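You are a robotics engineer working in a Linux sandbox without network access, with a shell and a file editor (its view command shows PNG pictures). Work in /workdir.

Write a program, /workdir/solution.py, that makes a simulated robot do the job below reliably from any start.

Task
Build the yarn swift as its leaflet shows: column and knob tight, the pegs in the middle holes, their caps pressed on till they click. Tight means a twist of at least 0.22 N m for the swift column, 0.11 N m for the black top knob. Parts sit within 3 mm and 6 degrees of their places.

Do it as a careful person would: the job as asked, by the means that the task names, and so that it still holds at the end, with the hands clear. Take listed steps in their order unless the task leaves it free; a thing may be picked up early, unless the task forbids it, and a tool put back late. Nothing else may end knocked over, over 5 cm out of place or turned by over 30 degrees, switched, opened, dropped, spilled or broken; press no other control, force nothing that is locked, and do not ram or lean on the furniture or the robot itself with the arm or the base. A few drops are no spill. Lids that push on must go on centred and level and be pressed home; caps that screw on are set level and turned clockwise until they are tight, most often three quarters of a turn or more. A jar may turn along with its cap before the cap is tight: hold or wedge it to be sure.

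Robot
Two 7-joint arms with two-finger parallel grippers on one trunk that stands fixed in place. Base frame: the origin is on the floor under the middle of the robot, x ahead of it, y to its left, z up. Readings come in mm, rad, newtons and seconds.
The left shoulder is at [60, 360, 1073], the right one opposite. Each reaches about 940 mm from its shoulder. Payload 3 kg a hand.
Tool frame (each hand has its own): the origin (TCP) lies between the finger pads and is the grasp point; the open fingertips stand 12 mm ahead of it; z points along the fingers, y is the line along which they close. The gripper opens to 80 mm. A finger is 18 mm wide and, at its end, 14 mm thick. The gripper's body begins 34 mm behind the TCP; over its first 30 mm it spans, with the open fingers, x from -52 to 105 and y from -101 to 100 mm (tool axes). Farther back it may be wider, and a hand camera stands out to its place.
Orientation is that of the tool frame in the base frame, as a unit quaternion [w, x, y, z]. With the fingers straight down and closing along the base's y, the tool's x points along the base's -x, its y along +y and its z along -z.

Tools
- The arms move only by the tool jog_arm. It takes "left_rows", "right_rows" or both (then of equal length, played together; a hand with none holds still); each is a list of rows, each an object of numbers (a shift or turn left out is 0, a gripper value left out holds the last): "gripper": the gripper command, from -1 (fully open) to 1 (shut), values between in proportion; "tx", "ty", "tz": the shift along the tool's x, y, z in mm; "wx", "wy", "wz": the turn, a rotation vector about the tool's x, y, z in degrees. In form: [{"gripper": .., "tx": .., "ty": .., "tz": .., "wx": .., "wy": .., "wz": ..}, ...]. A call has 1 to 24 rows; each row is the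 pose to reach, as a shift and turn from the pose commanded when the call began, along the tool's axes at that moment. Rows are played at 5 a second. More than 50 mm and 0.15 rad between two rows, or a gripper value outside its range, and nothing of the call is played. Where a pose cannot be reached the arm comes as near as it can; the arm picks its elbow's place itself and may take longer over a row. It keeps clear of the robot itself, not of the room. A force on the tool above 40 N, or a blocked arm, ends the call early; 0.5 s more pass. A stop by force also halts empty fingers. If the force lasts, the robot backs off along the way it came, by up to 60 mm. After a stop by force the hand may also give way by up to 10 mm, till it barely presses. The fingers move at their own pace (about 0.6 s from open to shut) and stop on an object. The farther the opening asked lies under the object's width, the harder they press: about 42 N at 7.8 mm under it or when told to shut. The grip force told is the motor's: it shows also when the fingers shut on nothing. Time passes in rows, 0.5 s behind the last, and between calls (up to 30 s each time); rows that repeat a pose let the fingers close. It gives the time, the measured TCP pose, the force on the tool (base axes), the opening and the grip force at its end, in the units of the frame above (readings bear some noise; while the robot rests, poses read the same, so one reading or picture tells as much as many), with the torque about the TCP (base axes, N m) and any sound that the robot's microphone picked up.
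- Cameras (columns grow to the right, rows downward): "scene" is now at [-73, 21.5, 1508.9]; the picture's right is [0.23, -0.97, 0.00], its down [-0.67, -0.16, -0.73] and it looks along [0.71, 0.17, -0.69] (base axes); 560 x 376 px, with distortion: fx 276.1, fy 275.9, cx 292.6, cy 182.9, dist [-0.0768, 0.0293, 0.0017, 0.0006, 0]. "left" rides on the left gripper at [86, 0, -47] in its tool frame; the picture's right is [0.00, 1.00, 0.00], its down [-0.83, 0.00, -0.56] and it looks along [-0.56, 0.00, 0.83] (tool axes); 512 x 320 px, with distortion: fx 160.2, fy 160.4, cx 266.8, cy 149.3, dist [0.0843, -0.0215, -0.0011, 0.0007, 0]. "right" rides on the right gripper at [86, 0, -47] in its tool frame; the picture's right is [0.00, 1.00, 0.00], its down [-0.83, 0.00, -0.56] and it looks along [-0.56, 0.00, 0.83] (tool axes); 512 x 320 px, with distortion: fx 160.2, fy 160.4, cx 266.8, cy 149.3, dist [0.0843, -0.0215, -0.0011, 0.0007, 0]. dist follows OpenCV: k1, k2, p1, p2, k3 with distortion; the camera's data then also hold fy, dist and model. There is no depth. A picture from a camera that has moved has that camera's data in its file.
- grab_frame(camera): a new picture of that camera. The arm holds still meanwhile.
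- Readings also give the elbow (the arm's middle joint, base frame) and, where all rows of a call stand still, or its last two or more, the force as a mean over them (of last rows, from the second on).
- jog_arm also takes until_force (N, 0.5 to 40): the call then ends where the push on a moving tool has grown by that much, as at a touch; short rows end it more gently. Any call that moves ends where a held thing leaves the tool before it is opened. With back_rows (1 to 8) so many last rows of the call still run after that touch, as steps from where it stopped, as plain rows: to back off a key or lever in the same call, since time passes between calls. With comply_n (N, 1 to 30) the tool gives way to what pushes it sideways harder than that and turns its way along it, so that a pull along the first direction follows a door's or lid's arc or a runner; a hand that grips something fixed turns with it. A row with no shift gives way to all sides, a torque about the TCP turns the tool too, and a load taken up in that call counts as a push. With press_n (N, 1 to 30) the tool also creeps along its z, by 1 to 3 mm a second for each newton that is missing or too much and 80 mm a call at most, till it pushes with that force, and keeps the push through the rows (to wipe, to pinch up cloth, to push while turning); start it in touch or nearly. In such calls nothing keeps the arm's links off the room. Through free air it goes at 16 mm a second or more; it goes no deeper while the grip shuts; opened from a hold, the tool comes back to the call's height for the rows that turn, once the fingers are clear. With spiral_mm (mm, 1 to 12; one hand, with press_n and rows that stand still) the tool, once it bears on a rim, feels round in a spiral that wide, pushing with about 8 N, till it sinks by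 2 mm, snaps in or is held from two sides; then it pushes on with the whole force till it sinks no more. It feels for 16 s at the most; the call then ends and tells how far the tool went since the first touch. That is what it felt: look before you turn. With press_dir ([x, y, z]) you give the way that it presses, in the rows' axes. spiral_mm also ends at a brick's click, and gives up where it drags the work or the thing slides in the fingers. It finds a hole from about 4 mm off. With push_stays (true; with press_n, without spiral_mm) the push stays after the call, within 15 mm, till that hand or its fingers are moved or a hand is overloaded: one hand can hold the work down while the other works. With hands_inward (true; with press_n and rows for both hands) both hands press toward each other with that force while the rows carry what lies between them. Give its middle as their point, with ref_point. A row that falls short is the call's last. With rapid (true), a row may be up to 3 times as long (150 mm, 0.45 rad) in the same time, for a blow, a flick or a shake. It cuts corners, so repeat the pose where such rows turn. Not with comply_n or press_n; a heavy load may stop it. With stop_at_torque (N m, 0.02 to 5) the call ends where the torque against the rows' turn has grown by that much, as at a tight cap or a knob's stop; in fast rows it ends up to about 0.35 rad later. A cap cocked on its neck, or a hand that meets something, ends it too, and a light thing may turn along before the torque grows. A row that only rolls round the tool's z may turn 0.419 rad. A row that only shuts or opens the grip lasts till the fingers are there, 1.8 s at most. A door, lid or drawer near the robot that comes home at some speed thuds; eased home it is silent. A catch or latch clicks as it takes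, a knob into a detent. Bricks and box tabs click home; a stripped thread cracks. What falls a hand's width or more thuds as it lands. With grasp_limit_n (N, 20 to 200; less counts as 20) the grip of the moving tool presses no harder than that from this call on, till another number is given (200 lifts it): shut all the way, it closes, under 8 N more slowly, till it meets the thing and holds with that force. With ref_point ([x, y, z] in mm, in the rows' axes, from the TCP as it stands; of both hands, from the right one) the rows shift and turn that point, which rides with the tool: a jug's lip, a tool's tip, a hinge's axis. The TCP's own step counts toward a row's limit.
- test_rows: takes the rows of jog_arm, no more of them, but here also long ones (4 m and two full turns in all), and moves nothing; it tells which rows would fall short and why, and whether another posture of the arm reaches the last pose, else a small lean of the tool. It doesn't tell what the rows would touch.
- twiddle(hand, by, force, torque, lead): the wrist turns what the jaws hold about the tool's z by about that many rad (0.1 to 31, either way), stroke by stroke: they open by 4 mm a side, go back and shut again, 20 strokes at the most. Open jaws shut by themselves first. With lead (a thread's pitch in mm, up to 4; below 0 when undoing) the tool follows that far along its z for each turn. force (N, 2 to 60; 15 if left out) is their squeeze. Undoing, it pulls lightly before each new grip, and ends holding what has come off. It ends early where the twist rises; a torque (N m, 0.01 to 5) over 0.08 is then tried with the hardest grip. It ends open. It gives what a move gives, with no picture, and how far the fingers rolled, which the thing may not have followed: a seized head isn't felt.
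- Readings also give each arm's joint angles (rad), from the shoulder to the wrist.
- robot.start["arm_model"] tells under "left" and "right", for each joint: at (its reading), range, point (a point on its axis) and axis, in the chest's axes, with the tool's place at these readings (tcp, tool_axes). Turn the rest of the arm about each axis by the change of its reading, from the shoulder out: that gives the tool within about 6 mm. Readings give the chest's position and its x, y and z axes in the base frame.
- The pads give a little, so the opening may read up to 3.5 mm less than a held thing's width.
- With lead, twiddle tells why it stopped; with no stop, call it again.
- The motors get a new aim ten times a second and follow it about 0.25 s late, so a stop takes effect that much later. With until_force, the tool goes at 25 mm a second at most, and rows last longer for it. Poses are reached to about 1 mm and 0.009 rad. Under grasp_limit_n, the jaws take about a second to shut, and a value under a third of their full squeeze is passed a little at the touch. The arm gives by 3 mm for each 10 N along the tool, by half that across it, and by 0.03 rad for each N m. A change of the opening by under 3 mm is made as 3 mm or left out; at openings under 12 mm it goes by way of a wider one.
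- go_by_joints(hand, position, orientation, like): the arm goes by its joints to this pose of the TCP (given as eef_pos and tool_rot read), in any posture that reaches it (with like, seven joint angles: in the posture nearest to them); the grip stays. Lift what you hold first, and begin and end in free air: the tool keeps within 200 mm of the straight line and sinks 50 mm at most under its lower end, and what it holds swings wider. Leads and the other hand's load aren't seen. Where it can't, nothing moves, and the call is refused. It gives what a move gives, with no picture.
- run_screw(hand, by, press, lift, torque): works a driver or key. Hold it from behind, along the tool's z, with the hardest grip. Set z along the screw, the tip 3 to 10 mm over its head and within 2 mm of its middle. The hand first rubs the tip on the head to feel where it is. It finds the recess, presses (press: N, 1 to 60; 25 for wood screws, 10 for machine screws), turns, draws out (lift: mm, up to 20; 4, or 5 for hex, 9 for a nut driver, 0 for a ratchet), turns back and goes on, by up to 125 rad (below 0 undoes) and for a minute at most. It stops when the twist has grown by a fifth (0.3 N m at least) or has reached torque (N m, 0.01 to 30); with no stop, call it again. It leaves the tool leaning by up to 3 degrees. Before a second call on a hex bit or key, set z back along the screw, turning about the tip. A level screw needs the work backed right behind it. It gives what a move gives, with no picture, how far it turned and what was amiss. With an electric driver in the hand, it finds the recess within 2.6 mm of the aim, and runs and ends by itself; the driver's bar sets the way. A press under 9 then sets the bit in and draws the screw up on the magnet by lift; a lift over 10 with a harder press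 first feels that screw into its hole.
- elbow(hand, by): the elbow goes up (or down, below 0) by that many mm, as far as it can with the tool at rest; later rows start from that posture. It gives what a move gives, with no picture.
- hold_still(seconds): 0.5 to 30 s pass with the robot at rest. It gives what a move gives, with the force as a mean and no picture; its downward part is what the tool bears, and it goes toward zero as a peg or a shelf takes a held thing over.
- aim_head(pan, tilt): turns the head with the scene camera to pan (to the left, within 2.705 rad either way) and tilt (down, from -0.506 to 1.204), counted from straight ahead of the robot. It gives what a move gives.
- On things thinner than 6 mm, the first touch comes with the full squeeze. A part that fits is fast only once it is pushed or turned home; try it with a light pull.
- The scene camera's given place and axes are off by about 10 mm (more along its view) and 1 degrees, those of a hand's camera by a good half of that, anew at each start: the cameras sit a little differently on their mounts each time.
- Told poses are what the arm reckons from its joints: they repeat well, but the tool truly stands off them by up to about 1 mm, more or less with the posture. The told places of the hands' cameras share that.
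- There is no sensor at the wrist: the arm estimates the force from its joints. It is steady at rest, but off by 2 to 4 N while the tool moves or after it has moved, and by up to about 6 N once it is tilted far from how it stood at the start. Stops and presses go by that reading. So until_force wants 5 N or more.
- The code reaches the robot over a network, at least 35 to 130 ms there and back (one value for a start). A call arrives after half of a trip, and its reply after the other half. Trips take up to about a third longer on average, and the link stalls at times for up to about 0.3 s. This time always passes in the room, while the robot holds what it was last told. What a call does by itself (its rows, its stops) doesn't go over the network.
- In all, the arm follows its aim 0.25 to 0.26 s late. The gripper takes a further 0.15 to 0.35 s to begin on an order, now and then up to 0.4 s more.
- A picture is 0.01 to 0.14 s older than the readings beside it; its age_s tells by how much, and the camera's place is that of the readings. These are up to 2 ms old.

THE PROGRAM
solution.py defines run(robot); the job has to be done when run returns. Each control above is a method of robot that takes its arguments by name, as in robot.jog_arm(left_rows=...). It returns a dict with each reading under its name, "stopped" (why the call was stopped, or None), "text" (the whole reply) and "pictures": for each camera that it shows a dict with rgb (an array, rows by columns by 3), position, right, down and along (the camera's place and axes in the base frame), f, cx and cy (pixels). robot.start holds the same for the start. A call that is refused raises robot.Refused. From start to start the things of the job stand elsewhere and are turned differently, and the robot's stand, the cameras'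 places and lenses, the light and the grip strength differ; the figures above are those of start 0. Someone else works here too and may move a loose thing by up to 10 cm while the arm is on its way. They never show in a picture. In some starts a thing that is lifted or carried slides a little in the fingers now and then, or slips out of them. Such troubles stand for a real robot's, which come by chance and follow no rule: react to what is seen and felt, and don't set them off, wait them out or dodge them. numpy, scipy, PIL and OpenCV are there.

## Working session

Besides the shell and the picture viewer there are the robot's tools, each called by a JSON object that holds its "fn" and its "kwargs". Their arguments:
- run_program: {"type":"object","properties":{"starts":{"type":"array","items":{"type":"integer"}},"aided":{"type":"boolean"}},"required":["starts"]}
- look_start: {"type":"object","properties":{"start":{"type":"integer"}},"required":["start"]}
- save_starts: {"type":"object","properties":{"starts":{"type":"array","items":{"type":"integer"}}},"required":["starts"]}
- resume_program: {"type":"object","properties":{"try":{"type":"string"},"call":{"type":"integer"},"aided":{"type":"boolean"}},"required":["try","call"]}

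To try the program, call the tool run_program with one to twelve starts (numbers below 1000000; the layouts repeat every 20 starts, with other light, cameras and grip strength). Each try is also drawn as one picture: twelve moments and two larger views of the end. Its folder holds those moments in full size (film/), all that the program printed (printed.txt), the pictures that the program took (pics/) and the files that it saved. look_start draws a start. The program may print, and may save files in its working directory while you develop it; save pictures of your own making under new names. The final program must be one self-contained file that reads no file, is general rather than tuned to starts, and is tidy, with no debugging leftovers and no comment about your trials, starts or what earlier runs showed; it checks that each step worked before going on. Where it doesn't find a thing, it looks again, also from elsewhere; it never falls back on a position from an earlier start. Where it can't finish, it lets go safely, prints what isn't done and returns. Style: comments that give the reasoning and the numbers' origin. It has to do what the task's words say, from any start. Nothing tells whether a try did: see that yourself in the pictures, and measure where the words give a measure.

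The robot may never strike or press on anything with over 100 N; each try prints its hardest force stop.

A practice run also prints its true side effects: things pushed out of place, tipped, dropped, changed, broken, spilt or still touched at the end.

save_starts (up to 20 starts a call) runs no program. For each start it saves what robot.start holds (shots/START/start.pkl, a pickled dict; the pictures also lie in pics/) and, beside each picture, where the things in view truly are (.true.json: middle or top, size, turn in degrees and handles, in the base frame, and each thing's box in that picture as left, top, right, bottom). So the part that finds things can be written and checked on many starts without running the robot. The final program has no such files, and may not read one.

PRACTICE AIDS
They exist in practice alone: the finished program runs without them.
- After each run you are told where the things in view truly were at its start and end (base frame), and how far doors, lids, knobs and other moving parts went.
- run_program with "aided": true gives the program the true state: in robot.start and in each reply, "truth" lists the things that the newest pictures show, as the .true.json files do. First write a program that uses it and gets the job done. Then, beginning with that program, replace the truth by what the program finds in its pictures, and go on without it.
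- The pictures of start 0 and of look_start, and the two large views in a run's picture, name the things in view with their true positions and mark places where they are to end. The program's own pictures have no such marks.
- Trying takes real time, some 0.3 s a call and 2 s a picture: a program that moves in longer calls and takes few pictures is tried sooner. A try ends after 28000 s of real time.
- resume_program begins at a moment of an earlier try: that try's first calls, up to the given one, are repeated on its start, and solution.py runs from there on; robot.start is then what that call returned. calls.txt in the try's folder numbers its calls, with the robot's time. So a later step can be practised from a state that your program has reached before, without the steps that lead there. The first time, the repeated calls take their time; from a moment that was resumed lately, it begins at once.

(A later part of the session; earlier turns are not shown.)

{"fn": "run_program", "kwargs": {"starts": [1034,1035,1036,1037,1038,1039,1040,1041,1042,1043]}}

```text
start 1034: the program ran to its end; ended at 1071 s after 755 calls; force stops 0; side effects: none; picture: runs/072_start1034/film.png
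truly, at the start (base frame, mm): studded swift foot middle [740.0, 38.0, 762.0], turned 159.0 degrees; cross foot middle [563.0, 99.0, 756.0], turned 96.0 degrees; white bearing ring middle [784.0, 264.0, 748.0], turned 57.0 degrees; brass washer middle [590.0, 260.0, 747.0], turned 78.0 degrees; pale swift arm middle [707.0, 343.0, 755.0], turned 1.0 degrees; dark swift arm middle [799.0, 437.0, 755.0], turned -175.0 degrees; skein peg middle [582.0, -57.0, 791.0], turned -90.0 degrees; skein peg middle [624.0, -57.0, 791.0], turned -90.0 degrees; skein peg middle [666.0, -57.0, 791.0], turned -90.0 degrees; skein peg middle [708.0, -57.0, 791.0], turned -90.0 degrees; swift column middle [818.0, 134.0, 785.0], turned -105.0 degrees; black top knob middle [729.0, -135.0, 757.0], turned 91.0 degrees; green peg cap middle [569.0, -120.0, 754.0], turned 160.0 degrees; green peg cap middle [640.0, -139.0, 754.0], turned 4.0 degrees; green peg cap middle [843.0, -108.0, 754.0], turned 130.0 degrees; green peg cap middle [777.0, -88.0, 754.0], turned 61.0 degrees
truly, at the end (base frame, mm): studded swift foot middle [696.0, 128.0, 762.0], turned 57.0 degrees; cross foot middle [695.0, 128.0, 756.0], turned 149.0 degrees; brass washer middle [695.0, 128.0, 835.0], turned 119.0 degrees; pale swift arm middle [695.0, 128.0, 823.0], turned -121.0 degrees; dark swift arm middle [695.0, 128.0, 823.0], turned 148.0 degrees; skein peg middle [793.0, 68.0, 861.0], turned -153.0 degrees; skein peg middle [635.0, 30.0, 861.0], turned -68.0 degrees; skein peg middle [597.0, 189.0, 861.0], turned -93.0 degrees; skein peg middle [755.0, 226.0, 861.0], turned 3.0 degrees; swift column middle [696.0, 128.0, 807.0], turned -53.0 degrees; black top knob middle [696.0, 128.0, 851.0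], turned -135.0 degrees; green peg cap middle [755.0, 226.0, 902.0], turned 120.0 degrees; green peg cap middle [635.0, 30.0, 902.0], turned -20.0 degrees; green peg cap middle [793.0, 68.0, 902.0], turned 157.0 degrees; green peg cap middle [597.0, 189.0, 902.0], turned 146.0 degrees; black end cap middle [548.0, 573.0, 751.0], turned -90.0 degrees
The column takes a twist of 0.37 N m.
The black knob takes a twist of 0.29 N m.
The yarn swift is built.

start 1035: the program ran to its end; ended at 1243 s after 843 calls; force stops 0; side effects: none; picture: runs/072_start1035/film.png
truly, at the start (base frame, mm): studded swift foot middle [709.0, 38.0, 762.0], turned 2.0 degrees; cross foot middle [666.0, -102.0, 756.0], turned -2.0 degrees; white bearing ring middle [640.0, 116.0, 748.0], turned -145.0 degrees; brass washer middle [727.0, 174.0, 747.0], turned -138.0 degrees; pale swift arm middle [690.0, 227.0, 755.0], turned 3.0 degrees; dark swift arm middle [693.0, 326.0, 755.0], turned 7.0 degrees; skein peg middle [577.0, -161.0, 791.0], turned -90.0 degrees; skein peg middle [619.0, -161.0, 791.0], turned -90.0 degrees; skein peg middle [661.0, -161.0, 791.0], turned -90.0 degrees; skein peg middle [703.0, -160.0, 791.0], turned -90.0 degrees; swift column middle [830.0, -125.0, 785.0], turned -118.0 degrees; black top knob middle [787.0, -32.0, 757.0], turned -39.0 degrees; green peg cap middle [573.0, -238.0, 754.0], turned 30.0 degrees; green peg cap middle [633.0, -220.0, 754.0], turned -116.0 degrees; green peg cap middle [835.0, -201.0, 754.0], turned 55.0 degrees; green peg cap middle [821.0, -252.0, 754.0], turned -121.0 degrees
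truly, at the end (base frame, mm): studded swift foot middle [695.0, -12.0, 762.0], turned -48.0 degrees; cross foot middle [695.0, -12.0, 756.0], turned 43.0 degrees; pale swift arm middle [695.0, -13.0, 823.0], turned -48.0 degrees; dark swift arm middle [695.0, -13.0, 823.0], turned -137.0 degrees; skein peg middle [779.0, 66.0, 861.0], turned 178.0 degrees; skein peg middle [772.0, -98.0, 861.0], turned -90.0 degrees; skein peg middle [611.0, -92.0, 861.0], turned -57.0 degrees; skein peg middle [617.0, 72.0, 861.0], turned 26.0 degrees; swift column middle [695.0, -12.0, 807.0], turned 37.0 degrees; black top knob middle [695.0, -12.0, 851.0], turned 136.0 degrees; green peg cap middle [779.0, 66.0, 902.0], turned -75.0 degrees; green peg cap middle [772.0, -98.0, 902.0], turned -74.0 degrees; green peg cap middle [611.0, -92.0, 902.0], turned -18.0 degrees; green peg cap middle [617.0, 72.0, 902.0], turned -31.0 degrees; blue tension roller middle [540.0, 529.0, 757.0], turned -90.0 degrees; black end cap middle [548.0, 473.0, 751.0], turned -90.0 degrees
The column takes a twist of 0.40 N m.
The black knob takes a twist of 0.32 N m.
The yarn swift is built.

start 1036: the program ran to its end; ended at 1578 s after 1127 calls; force stops 0; side effects: none; picture: runs/072_start1036/film.png
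truly, at the start (base frame, mm): studded swift foot middle [782.0, 66.0, 762.0], turned 110.0 degrees; cross foot middle [734.0, -96.0, 756.0], turned -3.0 degrees; white bearing ring middle [646.0, 135.0, 748.0], turned -92.0 degrees; brass washer middle [626.0, 70.0, 747.0], turned -140.0 degrees; pale swift arm middle [700.0, 260.0, 755.0], turned 1.0 degrees; dark swift arm middle [722.0, 319.0, 755.0], turned -3.0 degrees; skein peg middle [595.0, -165.0, 791.0], turned -89.0 degrees; skein peg middle [637.0, -164.0, 791.0], turned -89.0 degrees; skein peg middle [679.0, -163.0, 791.0], turned -89.0 degrees; skein peg middle [721.0, -162.0, 791.0], turned -89.0 degrees; swift column middle [780.0, -180.0, 785.0], turned -125.0 degrees; black top knob middle [851.0, -158.0, 757.0], turned 86.0 degrees; green peg cap middle [570.0, 34.0, 754.0], turned 0.0 degrees; green peg cap middle [640.0, -212.0, 754.0], turned -95.0 degrees; green peg cap middle [718.0, -222.0, 754.0], turned -31.0 degrees; green peg cap middle [903.0, -198.0, 754.0], turned 144.0 degrees
truly, at the end (base frame, mm): studded swift foot middle [669.0, 46.0, 762.0], turned 43.0 degrees; cross foot middle [668.0, 46.0, 756.0], turned 133.0 degrees; brass washer middle [668.0, 46.0, 835.0], turned -148.0 degrees; pale swift arm middle [668.0, 46.0, 823.0], turned -135.0 degrees; dark swift arm middle [668.0, 46.0, 823.0], turned -45.0 degrees; skein peg middle [749.0, 128.0, 861.0], turned -76.0 degrees; skein peg middle [586.0, 127.0, 861.0], turned -122.0 degrees; skein peg middle [587.0, -36.0, 861.0], turned -75.0 degrees; skein peg middle [750.0, -35.0, 861.0], turned -15.0 degrees; swift column middle [669.0, 46.0, 807.0], turned 11.0 degrees; black top knob middle [669.0, 46.0, 851.0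], turned -3.0 degrees; green peg cap middle [749.0, 128.0, 902.0], turned -46.0 degrees; green peg cap middle [587.0, -36.0, 902.0], turned -140.0 degrees; green peg cap middle [586.0, 127.0, 902.0], turned 45.0 degrees; green peg cap middle [750.0, -35.0, 902.0], turned -68.0 degrees; blue tension roller middle [540.0, 529.0, 757.0], turned -90.0 degrees
The column takes a twist of 0.44 N m.
The black knob takes a twist of 0.07 N m.
The black knob takes a twist of -0.04 N m.
The black knob takes a twist of 0.06 N m.
The black knob takes a twist of 0.02 N m.
The black knob takes a twist of 0.05 N m.
The black knob takes a twist of 0.35 N m.
The yarn swift is built.

start 1037: the program ran to its end; ended at 514 s after 289 calls; force stops 0; side effects: none; picture: runs/072_start1037/film.png
truly, at the start (base frame, mm): studded swift foot middle [707.0, 197.0, 762.0], turned -84.0 degrees; cross foot middle [746.0, 2.0, 756.0], turned -2.0 degrees; white bearing ring middle [617.0, 265.0, 748.0], turned -137.0 degrees; brass washer middle [593.0, 163.0, 747.0], turned -119.0 degrees; pale swift arm middle [715.0, 350.0, 755.0], turned 0.0 degrees; dark swift arm middle [697.0, 438.0, 755.0], turned -3.0 degrees; skein peg middle [602.0, -59.0, 791.0], turned -89.0 degrees; skein peg middle [644.0, -58.0, 791.0], turned -89.0 degrees; skein peg middle [686.0, -57.0, 791.0], turned -89.0 degrees; skein peg middle [728.0, -57.0, 791.0], turned -89.0 degrees; swift column middle [823.0, 94.0, 785.0], turned 46.0 degrees; black top knob middle [908.0, -109.0, 757.0], turned -25.0 degrees; green peg cap middle [567.0, 43.0, 754.0], turned -74.0 degrees; green peg cap middle [703.0, -135.0, 754.0], turned -88.0 degrees; green peg cap middle [771.0, 279.0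, 754.0], turned -137.0 degrees; green peg cap middle [844.0, -131.0, 754.0], turned 154.0 degrees
truly, at the end (base frame, mm): studded swift foot middle [724.0, 185.0, 762.0], turned 31.0 degrees; cross foot middle [724.0, 185.0, 756.0], turned -59.0 degrees; white bearing ring middle [617.0, 265.0, 748.0], turned -137.0 degrees; brass washer middle [565.0, 196.0, 747.0], turned -119.0 degrees; pale swift arm middle [715.0, 350.0, 755.0], turned 0.0 degrees; dark swift arm middle [697.0, 438.0, 755.0], turned -3.0 degrees; skein peg middle [602.0, -59.0, 791.0], turned -89.0 degrees; skein peg middle [644.0, -58.0, 791.0], turned -89.0 degrees; skein peg middle [686.0, -57.0, 791.0], turned -89.0 degrees; skein peg middle [728.0, -57.0, 791.0], turned -89.0 degrees; swift column middle [869.0, 171.0, 762.0], turned 11.0 degrees; black top knob middle [564.0, -124.0, 757.0], turned 35.0 degrees; green peg cap middle [567.0, 43.0, 754.0], turned -74.0 degrees; green peg cap middle [703.0, -135.0, 754.0], turned -88.0 degrees; green peg cap middle [565.0, 295.0, 754.0], turned -130.0 degrees; green peg cap middle [645.0, -124.0, 754.0], turned -176.0 degrees
Trouble: the left hand was stopped: stopped in row 11 (left hand): the held thing left the tool; the commanded pose is now the measured one.
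Trouble: no hand can get the column to its seat.
Trouble: no hand can get the column to its seat.
Trouble: no hand can get the column to its seat.
Trouble: no hand can get the column to its seat.
Trouble: no hand can get the column to its seat.
Not done: the column isn't on; the white ring isn't on; the pale arm isn't on; the dark arm isn't on; the brass washer isn't on; the black knob isn't on; the peg isn't on; the peg isn't on; the peg isn't on; the peg isn't on; the green cap isn't on; the green cap isn't on; the green cap isn't on; the green cap isn't on.

start 1038: the program ran to its end; ended at 1245 s after 824 calls; force stops 0; side effects: none; picture: runs/072_start1038/film.png
truly, at the start (base frame, mm): studded swift foot middle [654.0, 139.0, 762.0], turned 124.0 degrees; cross foot middle [709.0, -37.0, 756.0], turned -11.0 degrees; white bearing ring middle [818.0, 212.0, 748.0], turned 150.0 degrees; brass washer middle [522.0, 193.0, 747.0], turned 45.0 degrees; pale swift arm middle [692.0, 311.0, 755.0], turned 1.0 degrees; dark swift arm middle [703.0, 381.0, 755.0], turned -6.0 degrees; skein peg middle [583.0, -115.0, 791.0], turned -88.0 degrees; skein peg middle [625.0, -113.0, 791.0], turned -88.0 degrees; skein peg middle [667.0, -112.0, 791.0], turned -88.0 degrees; skein peg middle [709.0, -110.0, 791.0], turned -88.0 degrees; swift column middle [929.0, -133.0, 785.0], turned -164.0 degrees; black top knob middle [771.0, 86.0, 757.0], turned -176.0 degrees; green peg cap middle [530.0, 24.0, 754.0], turned 171.0 degrees; green peg cap middle [662.0, -182.0, 754.0], turned -76.0 degrees; green peg cap middle [818.0, -173.0, 754.0], turned -44.0 degrees; green peg cap middle [743.0, -198.0, 754.0], turned 33.0 degrees
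truly, at the end (base frame, mm): studded swift foot middle [684.0, 117.0, 762.0], turned -168.0 degrees; cross foot middle [684.0, 117.0, 756.0], turned -78.0 degrees; brass washer middle [685.0, 117.0, 835.0], turned 39.0 degrees; pale swift arm middle [685.0, 117.0, 823.0], turned 13.0 degrees; dark swift arm middle [685.0, 117.0, 823.0], turned -79.0 degrees; skein peg middle [708.0, 4.0, 861.0], turned -77.0 degrees; skein peg middle [662.0, 230.0, 861.0], turned -135.0 degrees; skein peg middle [797.0, 144.0, 861.0], turned -46.0 degrees; skein peg middle [573.0, 91.0, 861.0], turned -121.0 degrees; swift column middle [684.0, 117.0, 807.0], turned -23.0 degrees; black top knob middle [684.0, 117.0, 851.0], turned -100.0 degrees; green peg cap middle [662.0, 230.0, 902.0], turned 69.0 degrees; green peg cap middle [573.0, 91.0, 902.0], turned -118.0 degrees; green peg cap middle [797.0, 144.0, 902.0], turned 15.0 degrees; green peg cap middle [708.0, 4.0, 902.0], turned 75.0 degrees; black end cap middle [548.0, 523.0, 751.0], turned -90.0 degrees
The column takes a twist of 0.33 N m.
The black knob takes a twist of 0.30 N m.
The yarn swift is built.

start 1039: the program ran to its end; ended at 1194 s after 851 calls; force stops 4, the hardest at 40 N; side effects: none; picture: runs/072_start1039/film.png
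truly, at the start (base frame, mm): studded swift foot middle [581.0, 241.0, 762.0], turned -80.0 degrees; cross foot middle [600.0, 80.0, 756.0], turned -1.0 degrees; white bearing ring middle [687.0, 142.0, 748.0], turned 165.0 degrees; brass washer middle [509.0, 293.0, 747.0], turned 59.0 degrees; pale swift arm middle [613.0, 399.0, 755.0], turned 3.0 degrees; dark swift arm middle [716.0, 488.0, 755.0], turned -8.0 degrees; skein peg middle [528.0, -16.0, 791.0], turned -86.0 degrees; skein peg middle [570.0, -13.0, 791.0], turned -86.0 degrees; skein peg middle [612.0, -9.0, 791.0], turned -86.0 degrees; skein peg middle [654.0, -6.0, 791.0], turned -86.0 degrees; swift column middle [855.0, -49.0, 785.0], turned -2.0 degrees; black top knob middle [788.0, -68.0, 757.0], turned -92.0 degrees; green peg cap middle [448.0, 220.0, 754.0], turned -57.0 degrees; green peg cap middle [563.0, -82.0, 754.0], turned -55.0 degrees; green peg cap middle [727.0, 13.0, 754.0], turned -152.0 degrees; green peg cap middle [731.0, -35.0, 754.0], turned -100.0 degrees
truly, at the end (base frame, mm): studded swift foot middle [558.0, 216.0, 762.0], turned -32.0 degrees; cross foot middle [557.0, 216.0, 756.0], turned -122.0 degrees; brass washer middle [558.0, 216.0, 835.0], turned 108.0 degrees; pale swift arm middle [557.0, 216.0, 823.0], turned -31.0 degrees; dark swift arm middle [557.0, 216.0, 823.0], turned -121.0 degrees; skein peg middle [616.0, 315.0, 861.0], turned -135.0 degrees; skein peg middle [656.0, 157.0, 861.0], turned -89.0 degrees; skein peg middle [499.0, 117.0, 861.0], turned 156.0 degrees; skein peg middle [458.0, 274.0, 861.0], turned -106.0 degrees; swift column middle [558.0, 216.0, 807.0], turned -148.0 degrees; black top knob middle [558.0, 216.0,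 851.0], turned 88.0 degrees; green peg cap middle [616.0, 315.0, 902.0], turned -88.0 degrees; green peg cap middle [656.0, 157.0, 902.0], turned 5.0 degrees; green peg cap middle [499.0, 117.0, 902.0], turned 72.0 degrees; green peg cap middle [458.0, 274.0, 902.0], turned 171.0 degrees; geared spindle middle [525.0, 600.0, 794.0], turned -90.0 degrees
Trouble: the left hand was stopped: stopped in row 1 (left hand): the force on the tool passed its limit at 40 N (the readings are from after the stop); the commanded pose is now the measured one.
The column takes a twist of 0.40 N m.
The black knob takes a twist of 0.33 N m.
The yarn swift is built.

start 1040: the program ran to its end; ended at 1439 s after 928 calls; force stops 0; side effects: none; picture: runs/072_start1040/film.png
truly, at the start (base frame, mm): studded swift foot middle [769.0, 238.0, 762.0], turned -93.0 degrees; cross foot middle [708.0, 55.0, 756.0], turned -3.0 degrees; white bearing ring middle [684.0, 258.0, 748.0], turned 171.0 degrees; brass washer middle [853.0, 336.0, 747.0], turned -160.0 degrees; pale swift arm middle [757.0, 399.0, 755.0], turned -1.0 degrees; dark swift arm middle [785.0, 500.0, 755.0], turned -2.0 degrees; skein peg middle [630.0, -11.0, 791.0], turned -90.0 degrees; skein peg middle [672.0, -11.0, 791.0], turned -90.0 degrees; skein peg middle [714.0, -11.0, 791.0], turned -90.0 degrees; skein peg middle [756.0, -11.0, 791.0], turned -90.0 degrees; swift column middle [849.0, 219.0, 785.0], turned -177.0 degrees; black top knob middle [853.0, 124.0, 757.0], turned 175.0 degrees; green peg cap middle [630.0, -67.0, 754.0], turned -38.0 degrees; green peg cap middle [752.0, -55.0, 754.0], turned -97.0 degrees; green peg cap middle [866.0, -49.0, 754.0],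 turned -98.0 degrees; green peg cap middle [895.0, 64.0, 754.0], turned 88.0 degrees
truly, at the end (base frame, mm): studded swift foot middle [720.0, 173.0, 762.0], turned -15.0 degrees; cross foot middle [720.0, 173.0, 756.0], turned -105.0 degrees; brass washer middle [721.0, 172.0, 835.0], turned 172.0 degrees; pale swift arm middle [720.0, 172.0, 823.0], turned -15.0 degrees; dark swift arm middle [721.0, 172.0, 823.0], turned -104.0 degrees; skein peg middle [748.0, 284.0, 861.0], turned 152.0 degrees; skein peg middle [832.0, 143.0, 861.0], turned 30.0 degrees; skein peg middle [694.0, 60.0, 861.0], turned -179.0 degrees; skein peg middle [609.0, 201.0, 861.0], turned -89.0 degrees; swift column middle [720.0, 173.0, 807.0], turned -51.0 degrees; black top knob middle [720.0, 173.0, 851.0], turned -27.0 degrees; green peg cap middle [832.0, 143.0, 902.0], turned 22.0 degrees; green peg cap middle [609.0, 201.0, 902.0], turned -17.0 degrees; green peg cap middle [694.0, 60.0, 902.0], turned -127.0 degrees; green peg cap middle [748.0, 284.0, 902.0], turned 150.0 degrees; black end cap middle [598.0, 623.0, 751.0], turned -90.0 degrees
The column takes a twist of 0.36 N m.
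Trouble: the left hand was stopped: stopped in row 4 (left hand): the held thing left the tool; the commanded pose is now the measured one.
Trouble: the left hand was stopped: stopped in row 3 (left hand): the held thing left the tool; the commanded pose is now the measured one.
The black knob takes a twist of 0.31 N m.
The yarn swift is built.

start 1041: the program ran to its end; ended at 1273 s after 830 calls; force stops 0; side effects: none; picture: runs/072_start1041/film.png
truly, at the start (base frame, mm): studded swift foot middle [696.0, 176.0, 762.0], turned -91.0 degrees; cross foot middle [674.0, 4.0, 756.0], turned -4.0 degrees; white bearing ring middle [822.0, 254.0, 748.0], turned 108.0 degrees; brass washer middle [759.0, 295.0, 747.0], turned 153.0 degrees; pale swift arm middle [710.0, 351.0, 755.0], turned 3.0 degrees; dark swift arm middle [700.0, 450.0, 755.0], turned 4.0 degrees; skein peg middle [582.0, -57.0, 791.0], turned -90.0 degrees; skein peg middle [624.0, -57.0, 791.0], turned -90.0 degrees; skein peg middle [666.0, -57.0, 791.0], turned -90.0 degrees; skein peg middle [708.0, -57.0, 791.0], turned -90.0 degrees; swift column middle [843.0, -74.0, 785.0], turned -160.0 degrees; black top knob middle [793.0, 94.0, 757.0], turned -171.0 degrees; green peg cap middle [582.0, -117.0, 754.0], turned -46.0 degrees; green peg cap middle [640.0, -115.0, 754.0], turned -100.0 degrees; green peg cap middle [781.0, -65.0, 754.0], turned 30.0 degrees; green peg cap middle [899.0, -86.0, 754.0], turned 94.0 degrees
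truly, at the end (base frame, mm): studded swift foot middle [667.0, 170.0, 762.0], turned -6.0 degrees; cross foot middle [667.0, 170.0, 756.0], turned -95.0 degrees; brass washer middle [667.0, 170.0, 835.0], turned -105.0 degrees; pale swift arm middle [667.0, 170.0, 823.0], turned -4.0 degrees; dark swift arm middle [667.0, 170.0, 823.0], turned -96.0 degrees; skein peg middle [655.0, 56.0, 861.0], turned -105.0 degrees; skein peg middle [552.0, 178.0, 861.0], turned -88.0 degrees; skein peg middle [678.0, 285.0, 861.0], turned -51.0 degrees; skein peg middle [782.0, 162.0, 861.0], turned -100.0 degrees; swift column middle [667.0, 170.0, 807.0], turned -17.0 degrees; black top knob middle [667.0, 170.0, 851.0], turned 139.0 degrees; green peg cap middle [678.0, 285.0, 902.0], turned -22.0 degrees; green peg cap middle [782.0, 162.0, 902.0], turned -13.0 degrees; green peg cap middle [552.0, 178.0, 902.0], turned 112.0 degrees; green peg cap middle [655.0, 56.0, 902.0], turned 154.0 degrees; black end cap middle [548.0, 573.0, 751.0], turned -90.0 degrees
The column takes a twist of 0.30 N m.
Trouble: the black knob doesn't show where it should be.
The black knob takes a twist of 0.41 N m.
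The yarn swift is built.

start 1042: the program ran to its end; ended at 1441 s after 918 calls; force stops 0; side effects: none; picture: runs/072_start1042/film.png
truly, at the start (base frame, mm): studded swift foot middle [818.0, 260.0, 762.0], turned -110.0 degrees; cross foot middle [695.0, 108.0, 756.0], turned -97.0 degrees; white bearing ring middle [650.0, 331.0, 748.0], turned 20.0 degrees; brass washer middle [626.0, 130.0, 747.0], turned 121.0 degrees; pale swift arm middle [729.0, 461.0, 755.0], turned 2.0 degrees; dark swift arm middle [765.0, 410.0, 755.0], turned 0.0 degrees; skein peg middle [627.0, -49.0, 791.0], turned -94.0 degrees; skein peg middle [669.0, -52.0, 791.0], turned -94.0 degrees; skein peg middle [711.0, -55.0, 791.0], turned -94.0 degrees; skein peg middle [753.0, -58.0, 791.0], turned -94.0 degrees; swift column middle [867.0, 70.0, 785.0], turned -131.0 degrees; black top knob middle [909.0, -101.0, 757.0], turned -96.0 degrees; green peg cap middle [604.0, -136.0, 754.0], turned -177.0 degrees; green peg cap middle [784.0, -106.0, 754.0], turned -113.0 degrees; green peg cap middle [856.0, -137.0, 754.0], turned 0.0 degrees; green peg cap middle [771.0, 2.0, 754.0], turned 2.0 degrees
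truly, at the end (base frame, mm): studded swift foot middle [735.0, 195.0, 762.0], turned 13.0 degrees; cross foot middle [735.0, 196.0, 756.0], turned 104.0 degrees; brass washer middle [735.0, 196.0, 835.0], turned 163.0 degrees; pale swift arm middle [734.0, 196.0, 823.0], turned 13.0 degrees; dark swift arm middle [734.0, 196.0, 823.0], turned -77.0 degrees; skein peg middle [847.0, 222.0, 861.0], turned -1.0 degrees; skein peg middle [709.0, 308.0, 861.0], turned -152.0 degrees; skein peg middle [760.0, 84.0, 861.0], turned -122.0 degrees; skein peg middle [622.0, 169.0, 861.0], turned -151.0 degrees; swift column middle [735.0, 195.0, 807.0], turned -5.0 degrees; black top knob middle [735.0, 195.0, 851.0], turned 5.0 degrees; green peg cap middle [847.0, 222.0, 902.0], turned -73.0 degrees; green peg cap middle [622.0, 169.0, 902.0], turned 155.0 degrees; green peg cap middle [709.0, 308.0, 902.0], turned 118.0 degrees; green peg cap middle [760.0, 84.0, 902.0], turned -164.0 degrees; black end cap middle [598.0, 573.0, 751.0], turned -90.0 degrees
Trouble: the green cap doesn't show where it should be.
The column takes a twist of 0.39 N m.
Trouble: no hand can get the pale arm to its seat.
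The black knob takes a twist of 0.32 N m.
Trouble: no hand can get the peg to its seat.
The yarn swift is built.

start 1043: the program ran to its end; ended at 1476 s after 970 calls; force stops 1, the hardest at 40 N; side effects: none; picture: runs/072_start1043/film.png
truly, at the start (base frame, mm): studded swift foot middle [729.0, 203.0, 762.0], turned -86.0 degrees; cross foot middle [708.0, -2.0, 756.0], turned -2.0 degrees; white bearing ring middle [617.0, 270.0, 748.0], turned -38.0 degrees; brass washer middle [593.0, 113.0, 747.0], turned 156.0 degrees; pale swift arm middle [689.0, 362.0, 755.0], turned -180.0 degrees; dark swift arm middle [695.0, 424.0, 755.0], turned -5.0 degrees; skein peg middle [582.0, -57.0, 791.0], turned -90.0 degrees; skein peg middle [624.0, -57.0, 791.0], turned -90.0 degrees; skein peg middle [666.0, -57.0, 791.0], turned -90.0 degrees; skein peg middle [708.0, -57.0, 791.0], turned -90.0 degrees; swift column middle [911.0, -107.0, 785.0], turned 27.0 degrees; black top knob middle [830.0, 108.0, 757.0], turned 169.0 degrees; green peg cap middle [669.0, 92.0, 754.0], turned 117.0 degrees; green peg cap middle [561.0, -111.0, 754.0], turned -91.0 degrees; green peg cap middle [654.0, -108.0, 754.0], turned 84.0 degrees; green peg cap middle [788.0, -125.0, 754.0], turned -174.0 degrees
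truly, at the end (base frame, mm): studded swift foot middle [645.0, 295.0, 762.0], turned -2.0 degrees; cross foot middle [645.0, 296.0, 756.0], turned -92.0 degrees; brass washer middle [645.0, 295.0, 835.0], turned 9.0 degrees; pale swift arm middle [645.0, 295.0, 823.0], turned 179.0 degrees; dark swift arm middle [645.0, 295.0, 823.0], turned -91.0 degrees; skein peg middle [643.0, 180.0, 861.0], turned -135.0 degrees; skein peg middle [530.0, 298.0, 861.0], turned -46.0 degrees; skein peg middle [648.0, 410.0, 861.0], turned 132.0 degrees; skein peg middle [760.0, 292.0, 861.0], turned -46.0 degrees; swift column middle [645.0, 295.0, 807.0], turned 123.0 degrees; black top knob middle [645.0, 295.0, 851.0], turned -71.0 degrees; green peg cap middle [530.0, 298.0, 902.0], turned -168.0 degrees; green peg cap middle [648.0, 410.0, 902.0], turned -93.0 degrees; green peg cap middle [760.0, 292.0, 902.0], turned 175.0 degrees; green peg cap middle [643.0, 180.0, 902.0], turned -134.0 degrees; black end cap middle [548.0, 573.0, 751.0], turned -90.0 degrees
Trouble: the left hand was stopped: stopped in row 2 (left hand): the held thing left the tool; the commanded pose is now the measured one.
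Trouble: the brass washer doesn't show where it should be.
The column takes a twist of 0.41 N m.
The black knob takes a twist of 0.39 N m.
Trouble: the left hand was stopped: stopped in row 6 (left hand): the held thing left the tool; the commanded pose is now the measured one.
Trouble: no hand can get the peg to its seat.
The yarn swift is built.
```

```bash
cd /workdir; cat runs/072_start1037/printed.txt; tail -n 130 runs/072_start1037/calls.txt | cut -c1-160 | head -70; ls runs/072_start1037 runs/072_start1037/film
```

```text
Trouble: the left hand was stopped: stopped in row 11 (left hand): the held thing left the tool; the commanded pose is now the measured one.
Trouble: no hand can get the column to its seat.
Trouble: no hand can get the column to its seat.
Trouble: no hand can get the column to its seat.
Trouble: no hand can get the column to its seat.
Trouble: no hand can get the column to its seat.
Not done: the column isn't on; the white ring isn't on; the pale arm isn't on; the dark arm isn't on; the brass washer isn't on; the black knob isn't on; the peg isn't on; the peg isn't on; the peg isn't on; the peg isn't on; the green cap isn't on; the green cap isn't on; the green cap isn't on; the green cap isn't on.
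160 285.1 s jog_arm
161 287.1 s jog_arm
162 287.1 s grab_frame
163 288.9 s jog_arm
164 289.0 s grab_frame
165 291.3 s jog_arm
166 292.9 s jog_arm
167 293.0 s grab_frame
168 294.4 s jog_arm
169 295.5 s jog_arm
170 298.7 s jog_arm
171 298.7 s grab_frame
172 301.2 s jog_arm
173 301.3 s grab_frame
174 302.8 s jog_arm
175 304.5 s jog_arm
176 305.9 s jog_arm
177 307.2 s jog_arm
178 308.5 s jog_arm
179 309.9 s jog_arm
180 311.2 s jog_arm
181 312.4 s jog_arm
182 313.7 s jog_arm
183 314.4 s jog_arm
184 317.4 s jog_arm
185 318.7 s jog_arm
186 318.8 s grab_frame
187 320.6 s jog_arm
188 321.6 s elbow
189 325.7 s jog_arm
190 325.8 s grab_frame
191 327.1 s jog_arm
192 327.1 s grab_frame
193 329.9 s jog_arm
194 331.1 s jog_arm
195 331.1 s grab_frame
196 332.5 s jog_arm
197 333.7 s jog_arm
198 336.2 s jog_arm
199 337.2 s jog_arm
200 339.5 s jog_arm
201 341.9 s jog_arm
202 341.9 s grab_frame
203 344.3 s jog_arm
204 344.3 s grab_frame
205 346.5 s jog_arm
206 346.5 s grab_frame
207 350.5 s jog_arm
208 354.4 s jog_arm
209 354.4 s grab_frame
210 356.4 s jog_arm
211 356.5 s grab_frame
212 358.5 s jog_arm
213 358.5 s grab_frame
214 370.0 s jog_arm
215 371.0 s elbow
216 374.7 s jog_arm
217 374.8 s grab_frame
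218 378.7 s jog_arm
219 378.7 s grab_frame
220 381.9 s jog_arm
221 381.9 s grab_frame
222 383.3 s elbow
223 386.4 s jog_arm
224 386.5 s grab_frame
225 393.5 s jog_arm
226 395.7 s jog_arm
227 400.4 s jog_arm
228 402.0 s jog_arm
229 402.0 s grab_frame
runs/072_start1037:
calls.txt
film
film.png
pics
printed.txt
solution.py

runs/072_start1037/film:
00_0s.png
01_18s.png
02_40s.png
03_66s.png
04_124s.png
05_148s.png
06_187s.png
07_221s.png
08_278s.png
09_344s.png
10_416s.png
11_514s.png
```

View /workdir/runs/072_start1037/film.png

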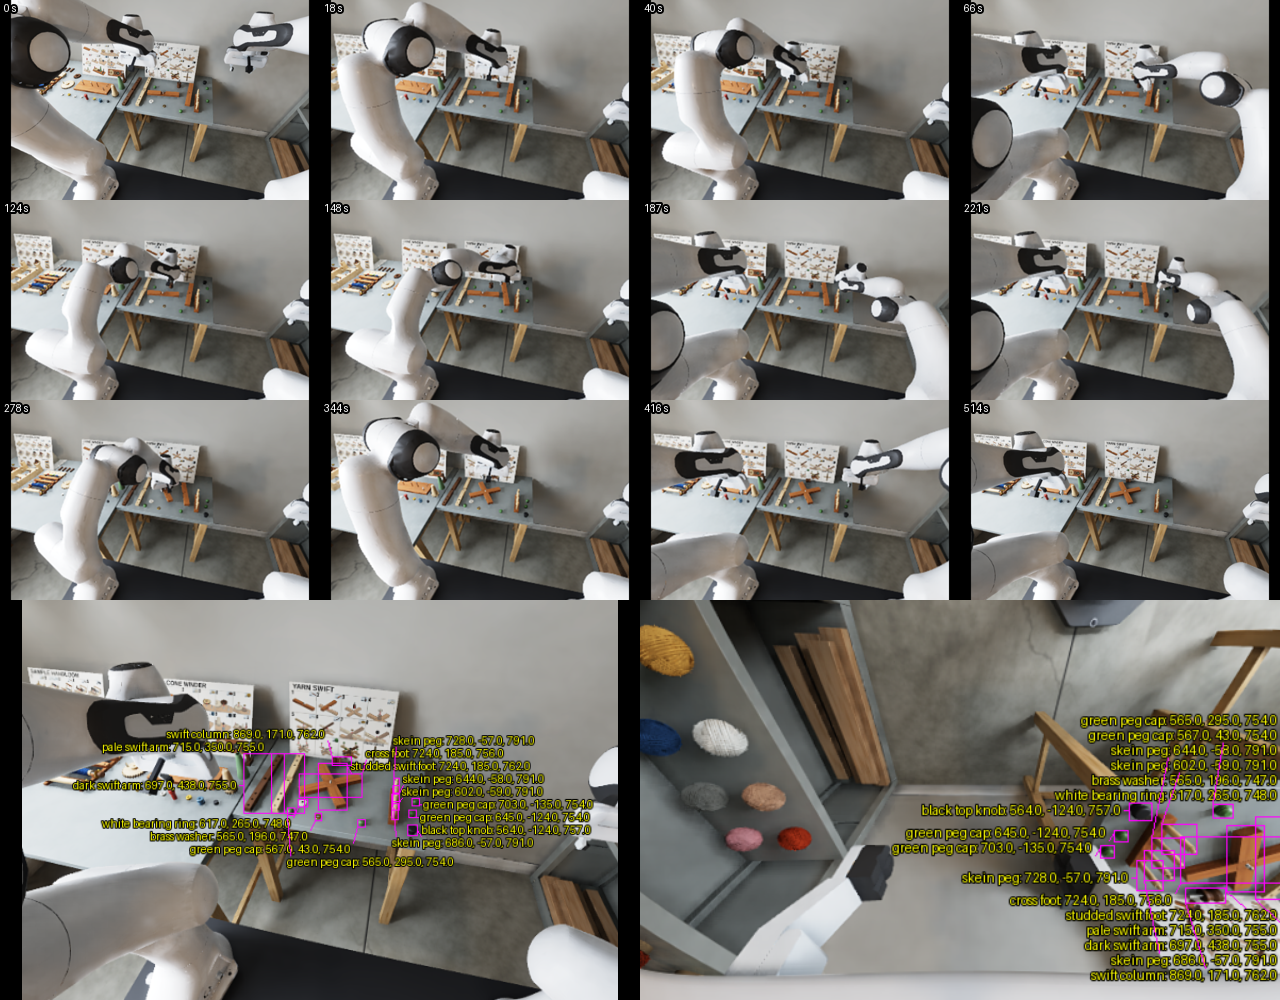

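```bash
cd /workdir; ls runs/072_start1037/pics | grep png | tail -32 | tr '\n' ' '; grep -n "^def \|^class \|    def " solution.py | tr '\n' ';' | cut -c1-9000; cat dev/pm.py
```

```text
238_left.png 241_right.png 243_right.png 245_right.png 250_left.png 252_left.png 254_left.png 257_left.png 263_left.png 265_left.png 267_left.png 270_right.png 273_right.png 275_right.png 279_right.png 281_right.png 283_right.png 287_left.png 289_left.png 291_left.png 295_left.png 297_left.png 299_left.png 303_right.png 306_right.png 308_right.png 312_right.png 314_right.png 316_right.png 320_left.png 322_left.png 324_left.png 31:class Trouble(Exception):;37:def dot(a, b):;41:def cross(a, b):;46:def unit(v):;50:def heading(angle):;54:def wrap(angle, period=2 * math.pi):;58:def rot(vector):;63:def rotvec(matrix):;67:def pose(position=(0, 0, 0), rotation=None):;75:def flat(x, y, yaw=0.0, z=TABLE_Z):;80:def apply(m, points):;84:def box_points(xs, ys, zs):;88:def shifted(m, shift):;92:def raised(m, height):;96:def swung(m, centre, angle):;101:def yaw_of(m):;106:def tilt_of(m):;110:def apart(a, b):;117:class Shape:;121:    def __init__(self):;124:    def edges(self, points, tangents, first, second, marked=False, coloured=True):;136:    def lathe(self, profile, x=0.0, coloured=True):;158:    def bar(self, length, width, top, notch=0.0, bottom=0.0):;183:    def holes(self, radius, height, *places):;190:    def rim(self, *corners):;199:def spaced(length, step):;205:class Kind:;214:    def is_bar(self):;218:    def band(self):;258:class Thing:;264:    def place(self):;268:    def middle(self):;272:    def top(self):;276:    def bottom(self):;280:    def racked(self):;284:    def fallen(self):;291:def ground(kind, margin, height=0.0, step=10.0):;319:def segments_hit_box(start, ends, low, high, is_round=False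):;335:class View:;339:    def __init__(self, picture, hand=None):;353:    def remount(self):;366:    def project(self, points):;383:    def sample(self, uv, image=None):;388:    def balance(self, bench):;410:    def likeness(self, colour):;423:    def rectify(self, points, image=None):;429:def plane_grid(frame, x_range, y_range, step, height=0.0):;437:def hidden_by(thing, eye, points, grow):;452:def may_hide(scene, eye, thing):;462:class Outline:;466:    def __init__(self, view, thing, scene):;491:    def profiles(self, steps, image=None):;497:    def measure(self, reach):;520:class Evidence:;524:    def __init__(self, views, thing, scene):;540:    def denies(self, least=0.27):;546:def tint(views, thing, scene):;553:def best_fit(views, groups, scene, play, schedules, starts=({},)):;567:def put(poses):;572:def moved(m, step, frame):;577:def levers(outline, frame):;583:def adjust(views, groups, scene, play, hand=None, reaches=(3, 2, 2, 1.5)):;627:def likeliest_bench(views):;651:    def mean_over(image, x_range, y_range):;690:def leaflet_on(frame, lean):;694:def overlaps(thing, other, depth=3.0):;705:def colour_map(views, bench, colour, levels, known=()):;724:def patches(mean, bench, length, width, count):;743:def guesses(views, bench, kind, count):;754:def nearest_views(views, thing, count=5):;759:def find(views, bench, kinds, scene):;778:def find_rack(views, bench, scene):;803:def level_frame(thing, height):;808:def nudge(views, thing, scene, play=LYING_FLAT, schedules=(FROM_NEAR,)):;814:def slide_along(views, bar, scene):;817:    def merit(m):;829:def resting(kind, lean):;836:def fallen_guesses(views, bench, kind, scene):;841:        def places(level, *size):;863:def find_fallen(views, bench, kind, scene, seats):;866:    def fit(thing, play, reaches):;883:def tidy_pose(thing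):;907:def tool_pose(position, yaw, tilt=0.0):;912:def yaw_and_lean(m):;921:class Posture:;929:    def possible(self, slack):;935:class Hand:;938:    def __init__(self, robot, name):;949:    def posture(self, poses):;972:    def suits(self, poses):;981:    def bearing(self, point):;984:    def between(self, start, end, step, step_turn=ROW_TURN):;1001:    def read(self, reply):;1011:    def send(self, rows, **options):;1016:    def play(self, poses, width=None, **options):;1033:    def error(self, goal):;1038:    def move(self, *goals, step=40.0, width=None, **options):;1059:    def glide(self, goal, step, **options):;1063:    def retreat(self, height):;1069:    def lag(self):;1073:    def roll(self, angle, advance=0.0, step=ROW_ROLL):;1082:    def roll_to(self, goal):;1088:    def press(self, force, depth):;1101:    def mean_twist(self, angle, count):;1110:    def raise_elbow(self):;1115:    def holds(self, kind):;1119:    def keeps_load(self):;1123:    def check_load(self):;1127:    def load_points(self):;1134:    def grip(self, width=0.0, limit=200.0):;1137:    def look(self):;1160:def finger_points(opening):;1169:class Bench:;1173:    def __init__(self, frame, leaflet, margin):;1195:    def tight(self):;1200:def relief(kind, pose_bytes, margin):;1232:class Room:;1236:    def __init__(self, bench, things, berth=0.0):;1244:    def headroom(self, points, layer):;1251:    def riding(self, poses, points, layer):;1257:    def free(self, m, points):;1261:    def clear(self, hand, poses, opening, slack=4.0, above=0.0, load=None):;1278:    def usable(self, hand, poses, opening, slack=4.0):;1284:    def best(self, hand, poses, opening, cost=0.0):;1292:    def route(self, hand, goal, opening):;1314:def cramped(good, span):;1319:def drawn_in(hand, m, slack=5.0):;1350:def grips(kind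):;1355:def leaning_grip(kind, tilt, stretch):;1369:def moving_grips(kind):;1388:def rightings(kind, lean, inner):;1402:def tumbled_grips(kind, lean):;1433:def tipping_grips(kind, side):;1445:def ways_to_move(thing):;1461:def on_bench(bench, poses, points):;1466:def opening_for(kind, bench):;1471:class Move:;1481:    def way(self):;1493:class Plan:;1498:    def __init__(self, bench, hands, fixed, loose, seats):;1503:    def after(self, *moves):;1516:    def things_at(self, kind):;1522:    def placings(self, seat, room):;1536:    def in_the_way(self, kind, poses, margin):;1541:    def mounts(self, kind, things):;1557:    def ready(self):;1568:    def waiting(self):;1573:    def holds(self, thing, others):;1593:    def spot_costs(self, thing, poses, room):;1613:    def lying_costs(self, thing, poses, room):;1628:    def relays(self, thing, spacing):;1637:        def on_the_way(chosen, share):;1673:    def allows(self, move, thing, berth=0.0):;1679:    def gain(self, *moves):;1683:    def remedy(self, thing):;1694:    def without(self, things):;1699:    def ways_for(self, thing):;1703:    def make_room(self, thing):;1726:    def serves(self, moves, thing):;1730:    def rescue(self, thing):;1737:    def next_move(self):;1755:    def rehearse(self, most, left=0):;1767:    def lead_up(self, *moves):;1771:    def carried_off(self, shift):;1777:    def burden(self, centre):;1782:    def shifts(self, built):;1795:    def lifts(self):;1817:    def clearing(self, moves, things):;1819:        def aside(thing):;1831:    def ways_out(self):;1847:    def way_out(self):;1857:def seats_at(site):;1861:def choose_site(bench, hands, fixed, loose):;1873:    def reach(hand, places):;1924:class Swift:;1927:    def __init__(self, site):;1938:    def part(self, kind):;1941:    def built(self):;1944: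    def empty_seats(self):;1947:    def with_riders(self, part):;1951:    def outermost(self):;1957:    def poses_if(self, part, new_pose):;1962:    def settle(self):;1971:    def likeliest_turn(self, views, scene, bars, movers, most):;1982:    def fit(self, views, scene):;1985:        def doubted(part, least=0.42):;2009:    def askew(self):;2028:def parking(hand):;2033:class Survey:;2036:    def __init__(self, robot):;2042:    def scene(self):;2045:    def room(self, *left_out):;2048:    def unseen_room(self):;2053:    def busy_first(self):;2056:    def hand_for(self, place):;2061:    def go(self, hand, goal, room, width=None):;2073:    def park(self, room):;2078:    def look(self, hand):;2081:    def look_from(self, hand, x, y, height, yaw):;2093:    def look_near(self, place, hand=None, height=130):;2101:    def overview(self, hand):;2104:    def more_views(self):;2111:    def missing(self, kinds):;2118:    def assume_bench(self, frame):;2122:    def find_bench(self):;2143:    def calibrate(self, hand):;2158:    def fit_bench(self, views):;2168:    def find_parts(self, views):;2174:    def survey(self):;2213:class Changed(Trouble):;2217:def holding(hand, part_pose, near):;2226:def peg_slide(view, peg):;2240:class Handler(Survey):;2243:    def __init__(self, robot):;2248:    def loose(self):;2251:    def forget(self, thing):;2256:    def lost(self, thing):;2260:    def fit_loose(self, views, thing, schedules):;2273:    def refit(self, views, thing):;2279:    def refit_swift(self, views, *checked):;2289:    def look_round(self, hand, target):;2300:    def grasp(self, move):;2328:    def take(self, move):;2342:    def look_at_load(self, hand, lifted=True, shifts=True):;2367:    def put_down(self, hand, thing):;2372:    def withdraw(self, hand, thing):;2378:    def set_down(self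, move, anyhow=False):;2398:    def push_over(self, hand):;2405:    def carry(self, move):;2413:    def drag(self, move):;2426:    def line_up(self, hand, seat, near):;2430:        def contact():;2447:    def feel_in(self, hand, contact, depths, searches):;2461:    def insert(self, hand, seat, near):;2492:class Fitter(Handler):;2495:    def __init__(self, robot):;2499:    def reach_for(self, poses, opening, *left_out, cost=0.0):;2508:    def come_over(self, hand, goal, opening):;2519:    def sweep(self, hand, part, height):;2531:    def wind_back(self, hand, part, height):;2539
# pm.py RUN first last [cols scale]: montage of the pictures taken between two calls
import sys,glob,os,subprocess
R='/workdir/runs/'+sys.argv[1]; a,b=int(sys.argv[2]),int(sys.argv[3])
calls=[l.split() for l in open(R+'/calls.txt')]
g=[int(c[0]) for c in calls if c[3]=='grab_frame']
P=sorted(glob.glob(R+'/pics/*.png'),key=lambda f:int(os.path.basename(f).split('_')[0]))
P=[p for p in P if not os.path.basename(p).startswith('000')]
print(len(g),len(P))
from PIL import Image,ImageDraw
cols=int(sys.argv[4]) if len(sys.argv)>4 else 3; sc=float(sys.argv[5]) if len(sys.argv)>5 else 1
S=[(c,p) for c,p in zip(g,P) if a<=c<=b]
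w,h=int(512*sc),int(320*sc)
W=Image.new('RGB',(w*cols,h*((len(S)+cols-1)//cols)))
for k,(c,p) in enumerate(S):
    im=Image.open(p).convert('RGB').resize((w,h),Image.BICUBIC); ImageDraw.Draw(im).text((2,2),'#%d %ss %s'%(c,calls[c-1][1],os.path.basename(p)),fill=(255,255,0)); W.paste(im,((k%cols)*w,(k//cols)*h))
W.save('/tmp/m.png'); print([(c,os.path.basename(p)) for c,p in S])
```

```bash
cd /workdir; grep -n "no hand can get" solution.py; wc -l src/*; cat src/n_run*
```

```text
2506:        raise Trouble(f"no hand can get at the {left_out[0].kind.name}")
2786:            raise Trouble(f"no hand can get the {seats[0].kind.name} to its seat")
   112 src/a_head.py
   186 src/b_parts.py
   134 src/c_view.py
   190 src/d_fit.py
    58 src/e_table.py
   214 src/f_find.py
   244 src/g_arm.py
   186 src/h_room.py
   580 src/i_plan.py
   109 src/j_swift.py
   181 src/k_survey.py
   286 src/l_skills.py
   261 src/m_build.py
   217 src/n_run.py
  2958 total


# ---------------------------------------------------------------------------- the whole job

MOST_STEPS = 100                       # a job that goes smoothly takes about 30
MOST_TROUBLES, MOST_REPEATS = 14, 4    # in all, and of one trouble with no part added meanwhile


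class Builder(Fitter):
    """Decides on each next step, and takes stock anew after any trouble."""

    def __init__(self, robot):
        super().__init__(robot)
        self.move = None         # the one under way
        self.unsure = False      # whether things may no longer be where they are thought to be
        self.stuck = False       # whether the last plan found no move
        self.straightened = []   # pegs, once for each time
        self.done = False

    def lay_out(self):
        """Chooses where to build.  A foot that was laid elsewhere counts as loose again."""
        rack = [thing for thing in self.things if thing.kind is RACK]
        loose = [thing for thing in self.things if thing.kind is not RACK]
        self.swift = Swift(choose_site(self.bench, self.hands, rack, loose))

    def plan(self):
        """Works out the next move, or several if they only help together."""
        self.swift.settle()
        loose, seats = self.loose(), self.swift.empty_seats()
        if all(thing.kind is not seats[0].kind for thing in loose):
            raise Trouble(f"the {seats[0].kind.name} is nowhere to be seen")
        fixed = [thing for thing in self.things if thing not in loose]
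        plan = Plan(self.bench, self.hands, fixed, loose, seats)
        move = plan.next_move()
        # Often a fresh look is enough, so the swift is only begun anew or moved if that failed.
        if move is None and self.stuck and len(self.swift.built()) < 2 and not self.missing(KIT):
            self.lay_out()
            self.stuck = False
            return self.plan()
        moves = [move] if move else plan.way_out() if self.stuck else []
        self.stuck = not moves
        if self.stuck:
            for hand in self.hands:
                hand.mishaps.clear()
            raise Trouble(f"no hand can get the {seats[0].kind.name} to its seat")
        return moves

    def make(self, moves):
        skills = {"mount": self.mount, "drag": self.drag, "lift": self.lift}
        try:
            for self.move in moves:
                skills.get(self.move.how, self.carry)(self.move)
        except Changed:
            pass
        except Trouble:
            self.move.hand.mishaps += [self.move.start, self.move.end]
            raise

    def straighten(self, pegs):
        """Puts one of these pegs down for setting straight, unless that was done thrice."""
        peg = min(pegs, key=self.straightened.count, default=None)
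        if peg is not None and self.straightened.count(peg) < 3:
            self.straightened.append(peg)
            self.unfinished.append(peg)

    def inspect(self):
        """The last look, from all round and from high enough to show the caps."""
        swift = self.swift
        self.refit_swift(self.look_near(swift.foot.place, height=200), *swift.outermost())
        pegs = [part for part in swift.parts if part.kind is PEG]
        self.straighten(swift.leaning or pegs * (abs(swift.askew()) > 4.5 * DEG))
        self.done = not self.unfinished

    def free_hand(self):
        """Puts back what the hand still holds, and lifts it clear of whatever has happened."""
        hand, move = self.busy, self.move
        if hand is None:
            return
        if hand.error(hand.aim) > 15:
            hand.aim = hand.pose.copy()
        if hand.keeps_load():
            hand.retreat(40)
            self.set_down(replace(move, target=move.thing, end=move.start, release=np.eye(4)), True)
        else:
            self.forgotten += [move.thing] if hand.load else []
            hand.load = None
            hand.grip(min(hand.opening + 10, 80))
        hand.retreat(max(TABLE_Z + 200 - hand.aim[2, 3], 0))

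    def check_swift(self, views):
        swift, foot = self.swift, self.swift.foot
        swift.fit(views, self.scene())
        if Evidence(views, foot, self.scene()).denies() and len(swift.built()) > 1:
            starts = [swift.poses_if(foot, guess.pose @ turn) for turn in TURNS[:7:6]
                      for guess in guesses(views, self.bench, STUDDED_FOOT, 3)]
            best_fit(views, [swift.parts], self.scene(), LYING_FLAT, [FROM_AFAR], [{}, *starts])
            swift.fit(views, self.scene())
        for part in swift.outermost():
            if Evidence(views, part, self.scene()).denies():
                self.forget(part)

    def lies_on(self, seat, thing):
        """Whether a thing that was found is on that seat; if so, it is noted there.  A cap on a
        leaning peg is up to 25 off."""
        kind, off = seat.kind, inv(seat.pose) @ thing.pose
        aside = math.hypot(*off[:2, 3])
        height = max(ENTRIES[kind][1], 0) + (7.5 if kind in (PEG, CAP) else 2.5)
        if aside > (25 if kind is CAP else 4) or not -5 < off[2, 3] < height or tilt_of(off) > 0.35:
            return False
        if kind is PALE_ARM:
            put(self.swift.poses_if(seat, seat.pose @ flat(0, 0, yaw_of(off), 0)))
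        seat.present = True
        self.things.append(seat)
        self.straighten([self.swift.bearer[seat]] * (aside > 4))
        self.unfinished += [seat] * (seat not in self.unfinished)
        return True

    def seek(self, views, kind, least):
        """Searches for a part that may lie anyhow, and looks closely at the likeliest place."""
        empty = self.swift.empty_seats()
        seats = [seat for seat in empty if seat.kind is kind is empty[0].kind is not STUDDED_FOOT]
        hints = [raised(seat.pose, height) for seat in seats for height in (0, *ENTRIES[kind])]
        hints += [thing.pose for thing in self.forgotten if thing.kind is kind]
        guess, _ = find_fallen(views, self.bench, kind, self.scene(), hints)
        if guess is None:
            return
        self.things.append(guess)    # the hand has to keep clear of it meanwhile
        try:
            views += self.look_near(guess.middle)
        finally:
            self.things.remove(guess)
        thing, evidence = find_fallen(views, self.bench, kind, self.scene(), hints + [guess.pose])
        if (thing is None or evidence.merit < least or evidence.seen < 12
                or any(self.lies_on(seat, thing) for seat in seats)):
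            return
        if not thing.racked:
            tidy_pose(thing)
            nudge(nearest_views(views, thing), thing, self.scene())
        self.things.append(thing)

    def take_stock(self):
        """Looks the bench over, and searches for whatever isn't where it was."""
        views = [view for hand in self.busy_first() for view in self.overview(hand)]
        if self.swift.built():
            self.check_swift(views)
        for thing in self.loose():
            evidence = self.fit_loose(nearest_views(views, thing), thing, [FROM_NEAR])
            if evidence.seen > 8 and evidence.score < 0.2:
                self.forget(thing)
        # A part's merit is mostly over 0.58, a look-alike's under 0.52; less has to do in the end.
        for least, more in zip((0.58, 0.55, 0.5, 0.45), self.more_views()):
            views += more
            for kind in self.missing(KIT):
                self.seek(views, kind, least)
            if not self.missing(KIT):
                break
        self.forgotten = []

    def step(self):
        if self.unsure or self.forgotten:
            self.free_hand()
            if self.swift:
                self.take_stock()
            self.unsure = False
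        elif self.swift is None:
            self.survey()
            self.lay_out()
        elif self.unfinished:
            self.finish(self.unfinished[0])
        elif self.swift.empty_seats():
            self.make(self.plan())
            self.straighten(self.swift.leaning)
        else:
            self.inspect()

    def build(self):
        troubles = []
        for _ in range(MOST_STEPS):
            try:
                self.step()
            except (Trouble, self.robot.Refused) as trouble:
                print(f"Trouble: {trouble}.")
                troubles.append((str(trouble), self.swift and len(self.swift.built())))
                self.unsure = True
                if len(troubles) > MOST_TROUBLES or troubles.count(troubles[-1]) > MOST_REPEATS:
                    return
            if self.done:
                return

    def leave(self):
        """Takes the hands away, empty."""
        try:
            if not self.done:
                self.free_hand()
            self.park(self.busy and self.unseen_room())
        except (Trouble, self.robot.Refused) as trouble:
            print(f"The hand could not be taken all the way back: {trouble}.")

    def report(self):
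        if self.swift is None:
            return "Not done: the swift wasn't begun."
        swift = self.swift
        faults = [f"the {part.kind.name} isn't on" for part in swift.empty_seats()]
        faults += [f"the {part.kind.name} isn't home" for part in self.unfinished]
        faults += ["a peg leans"] * len(swift.leaning)
        if self.done and not faults:
            return "The yarn swift is built."
        return "Not done: " + ("; ".join(faults) or "the last check") + "."


def run(robot):
    builder = Builder(robot)
    try:
        builder.build()
    finally:
        builder.leave()
        print(builder.report())
```

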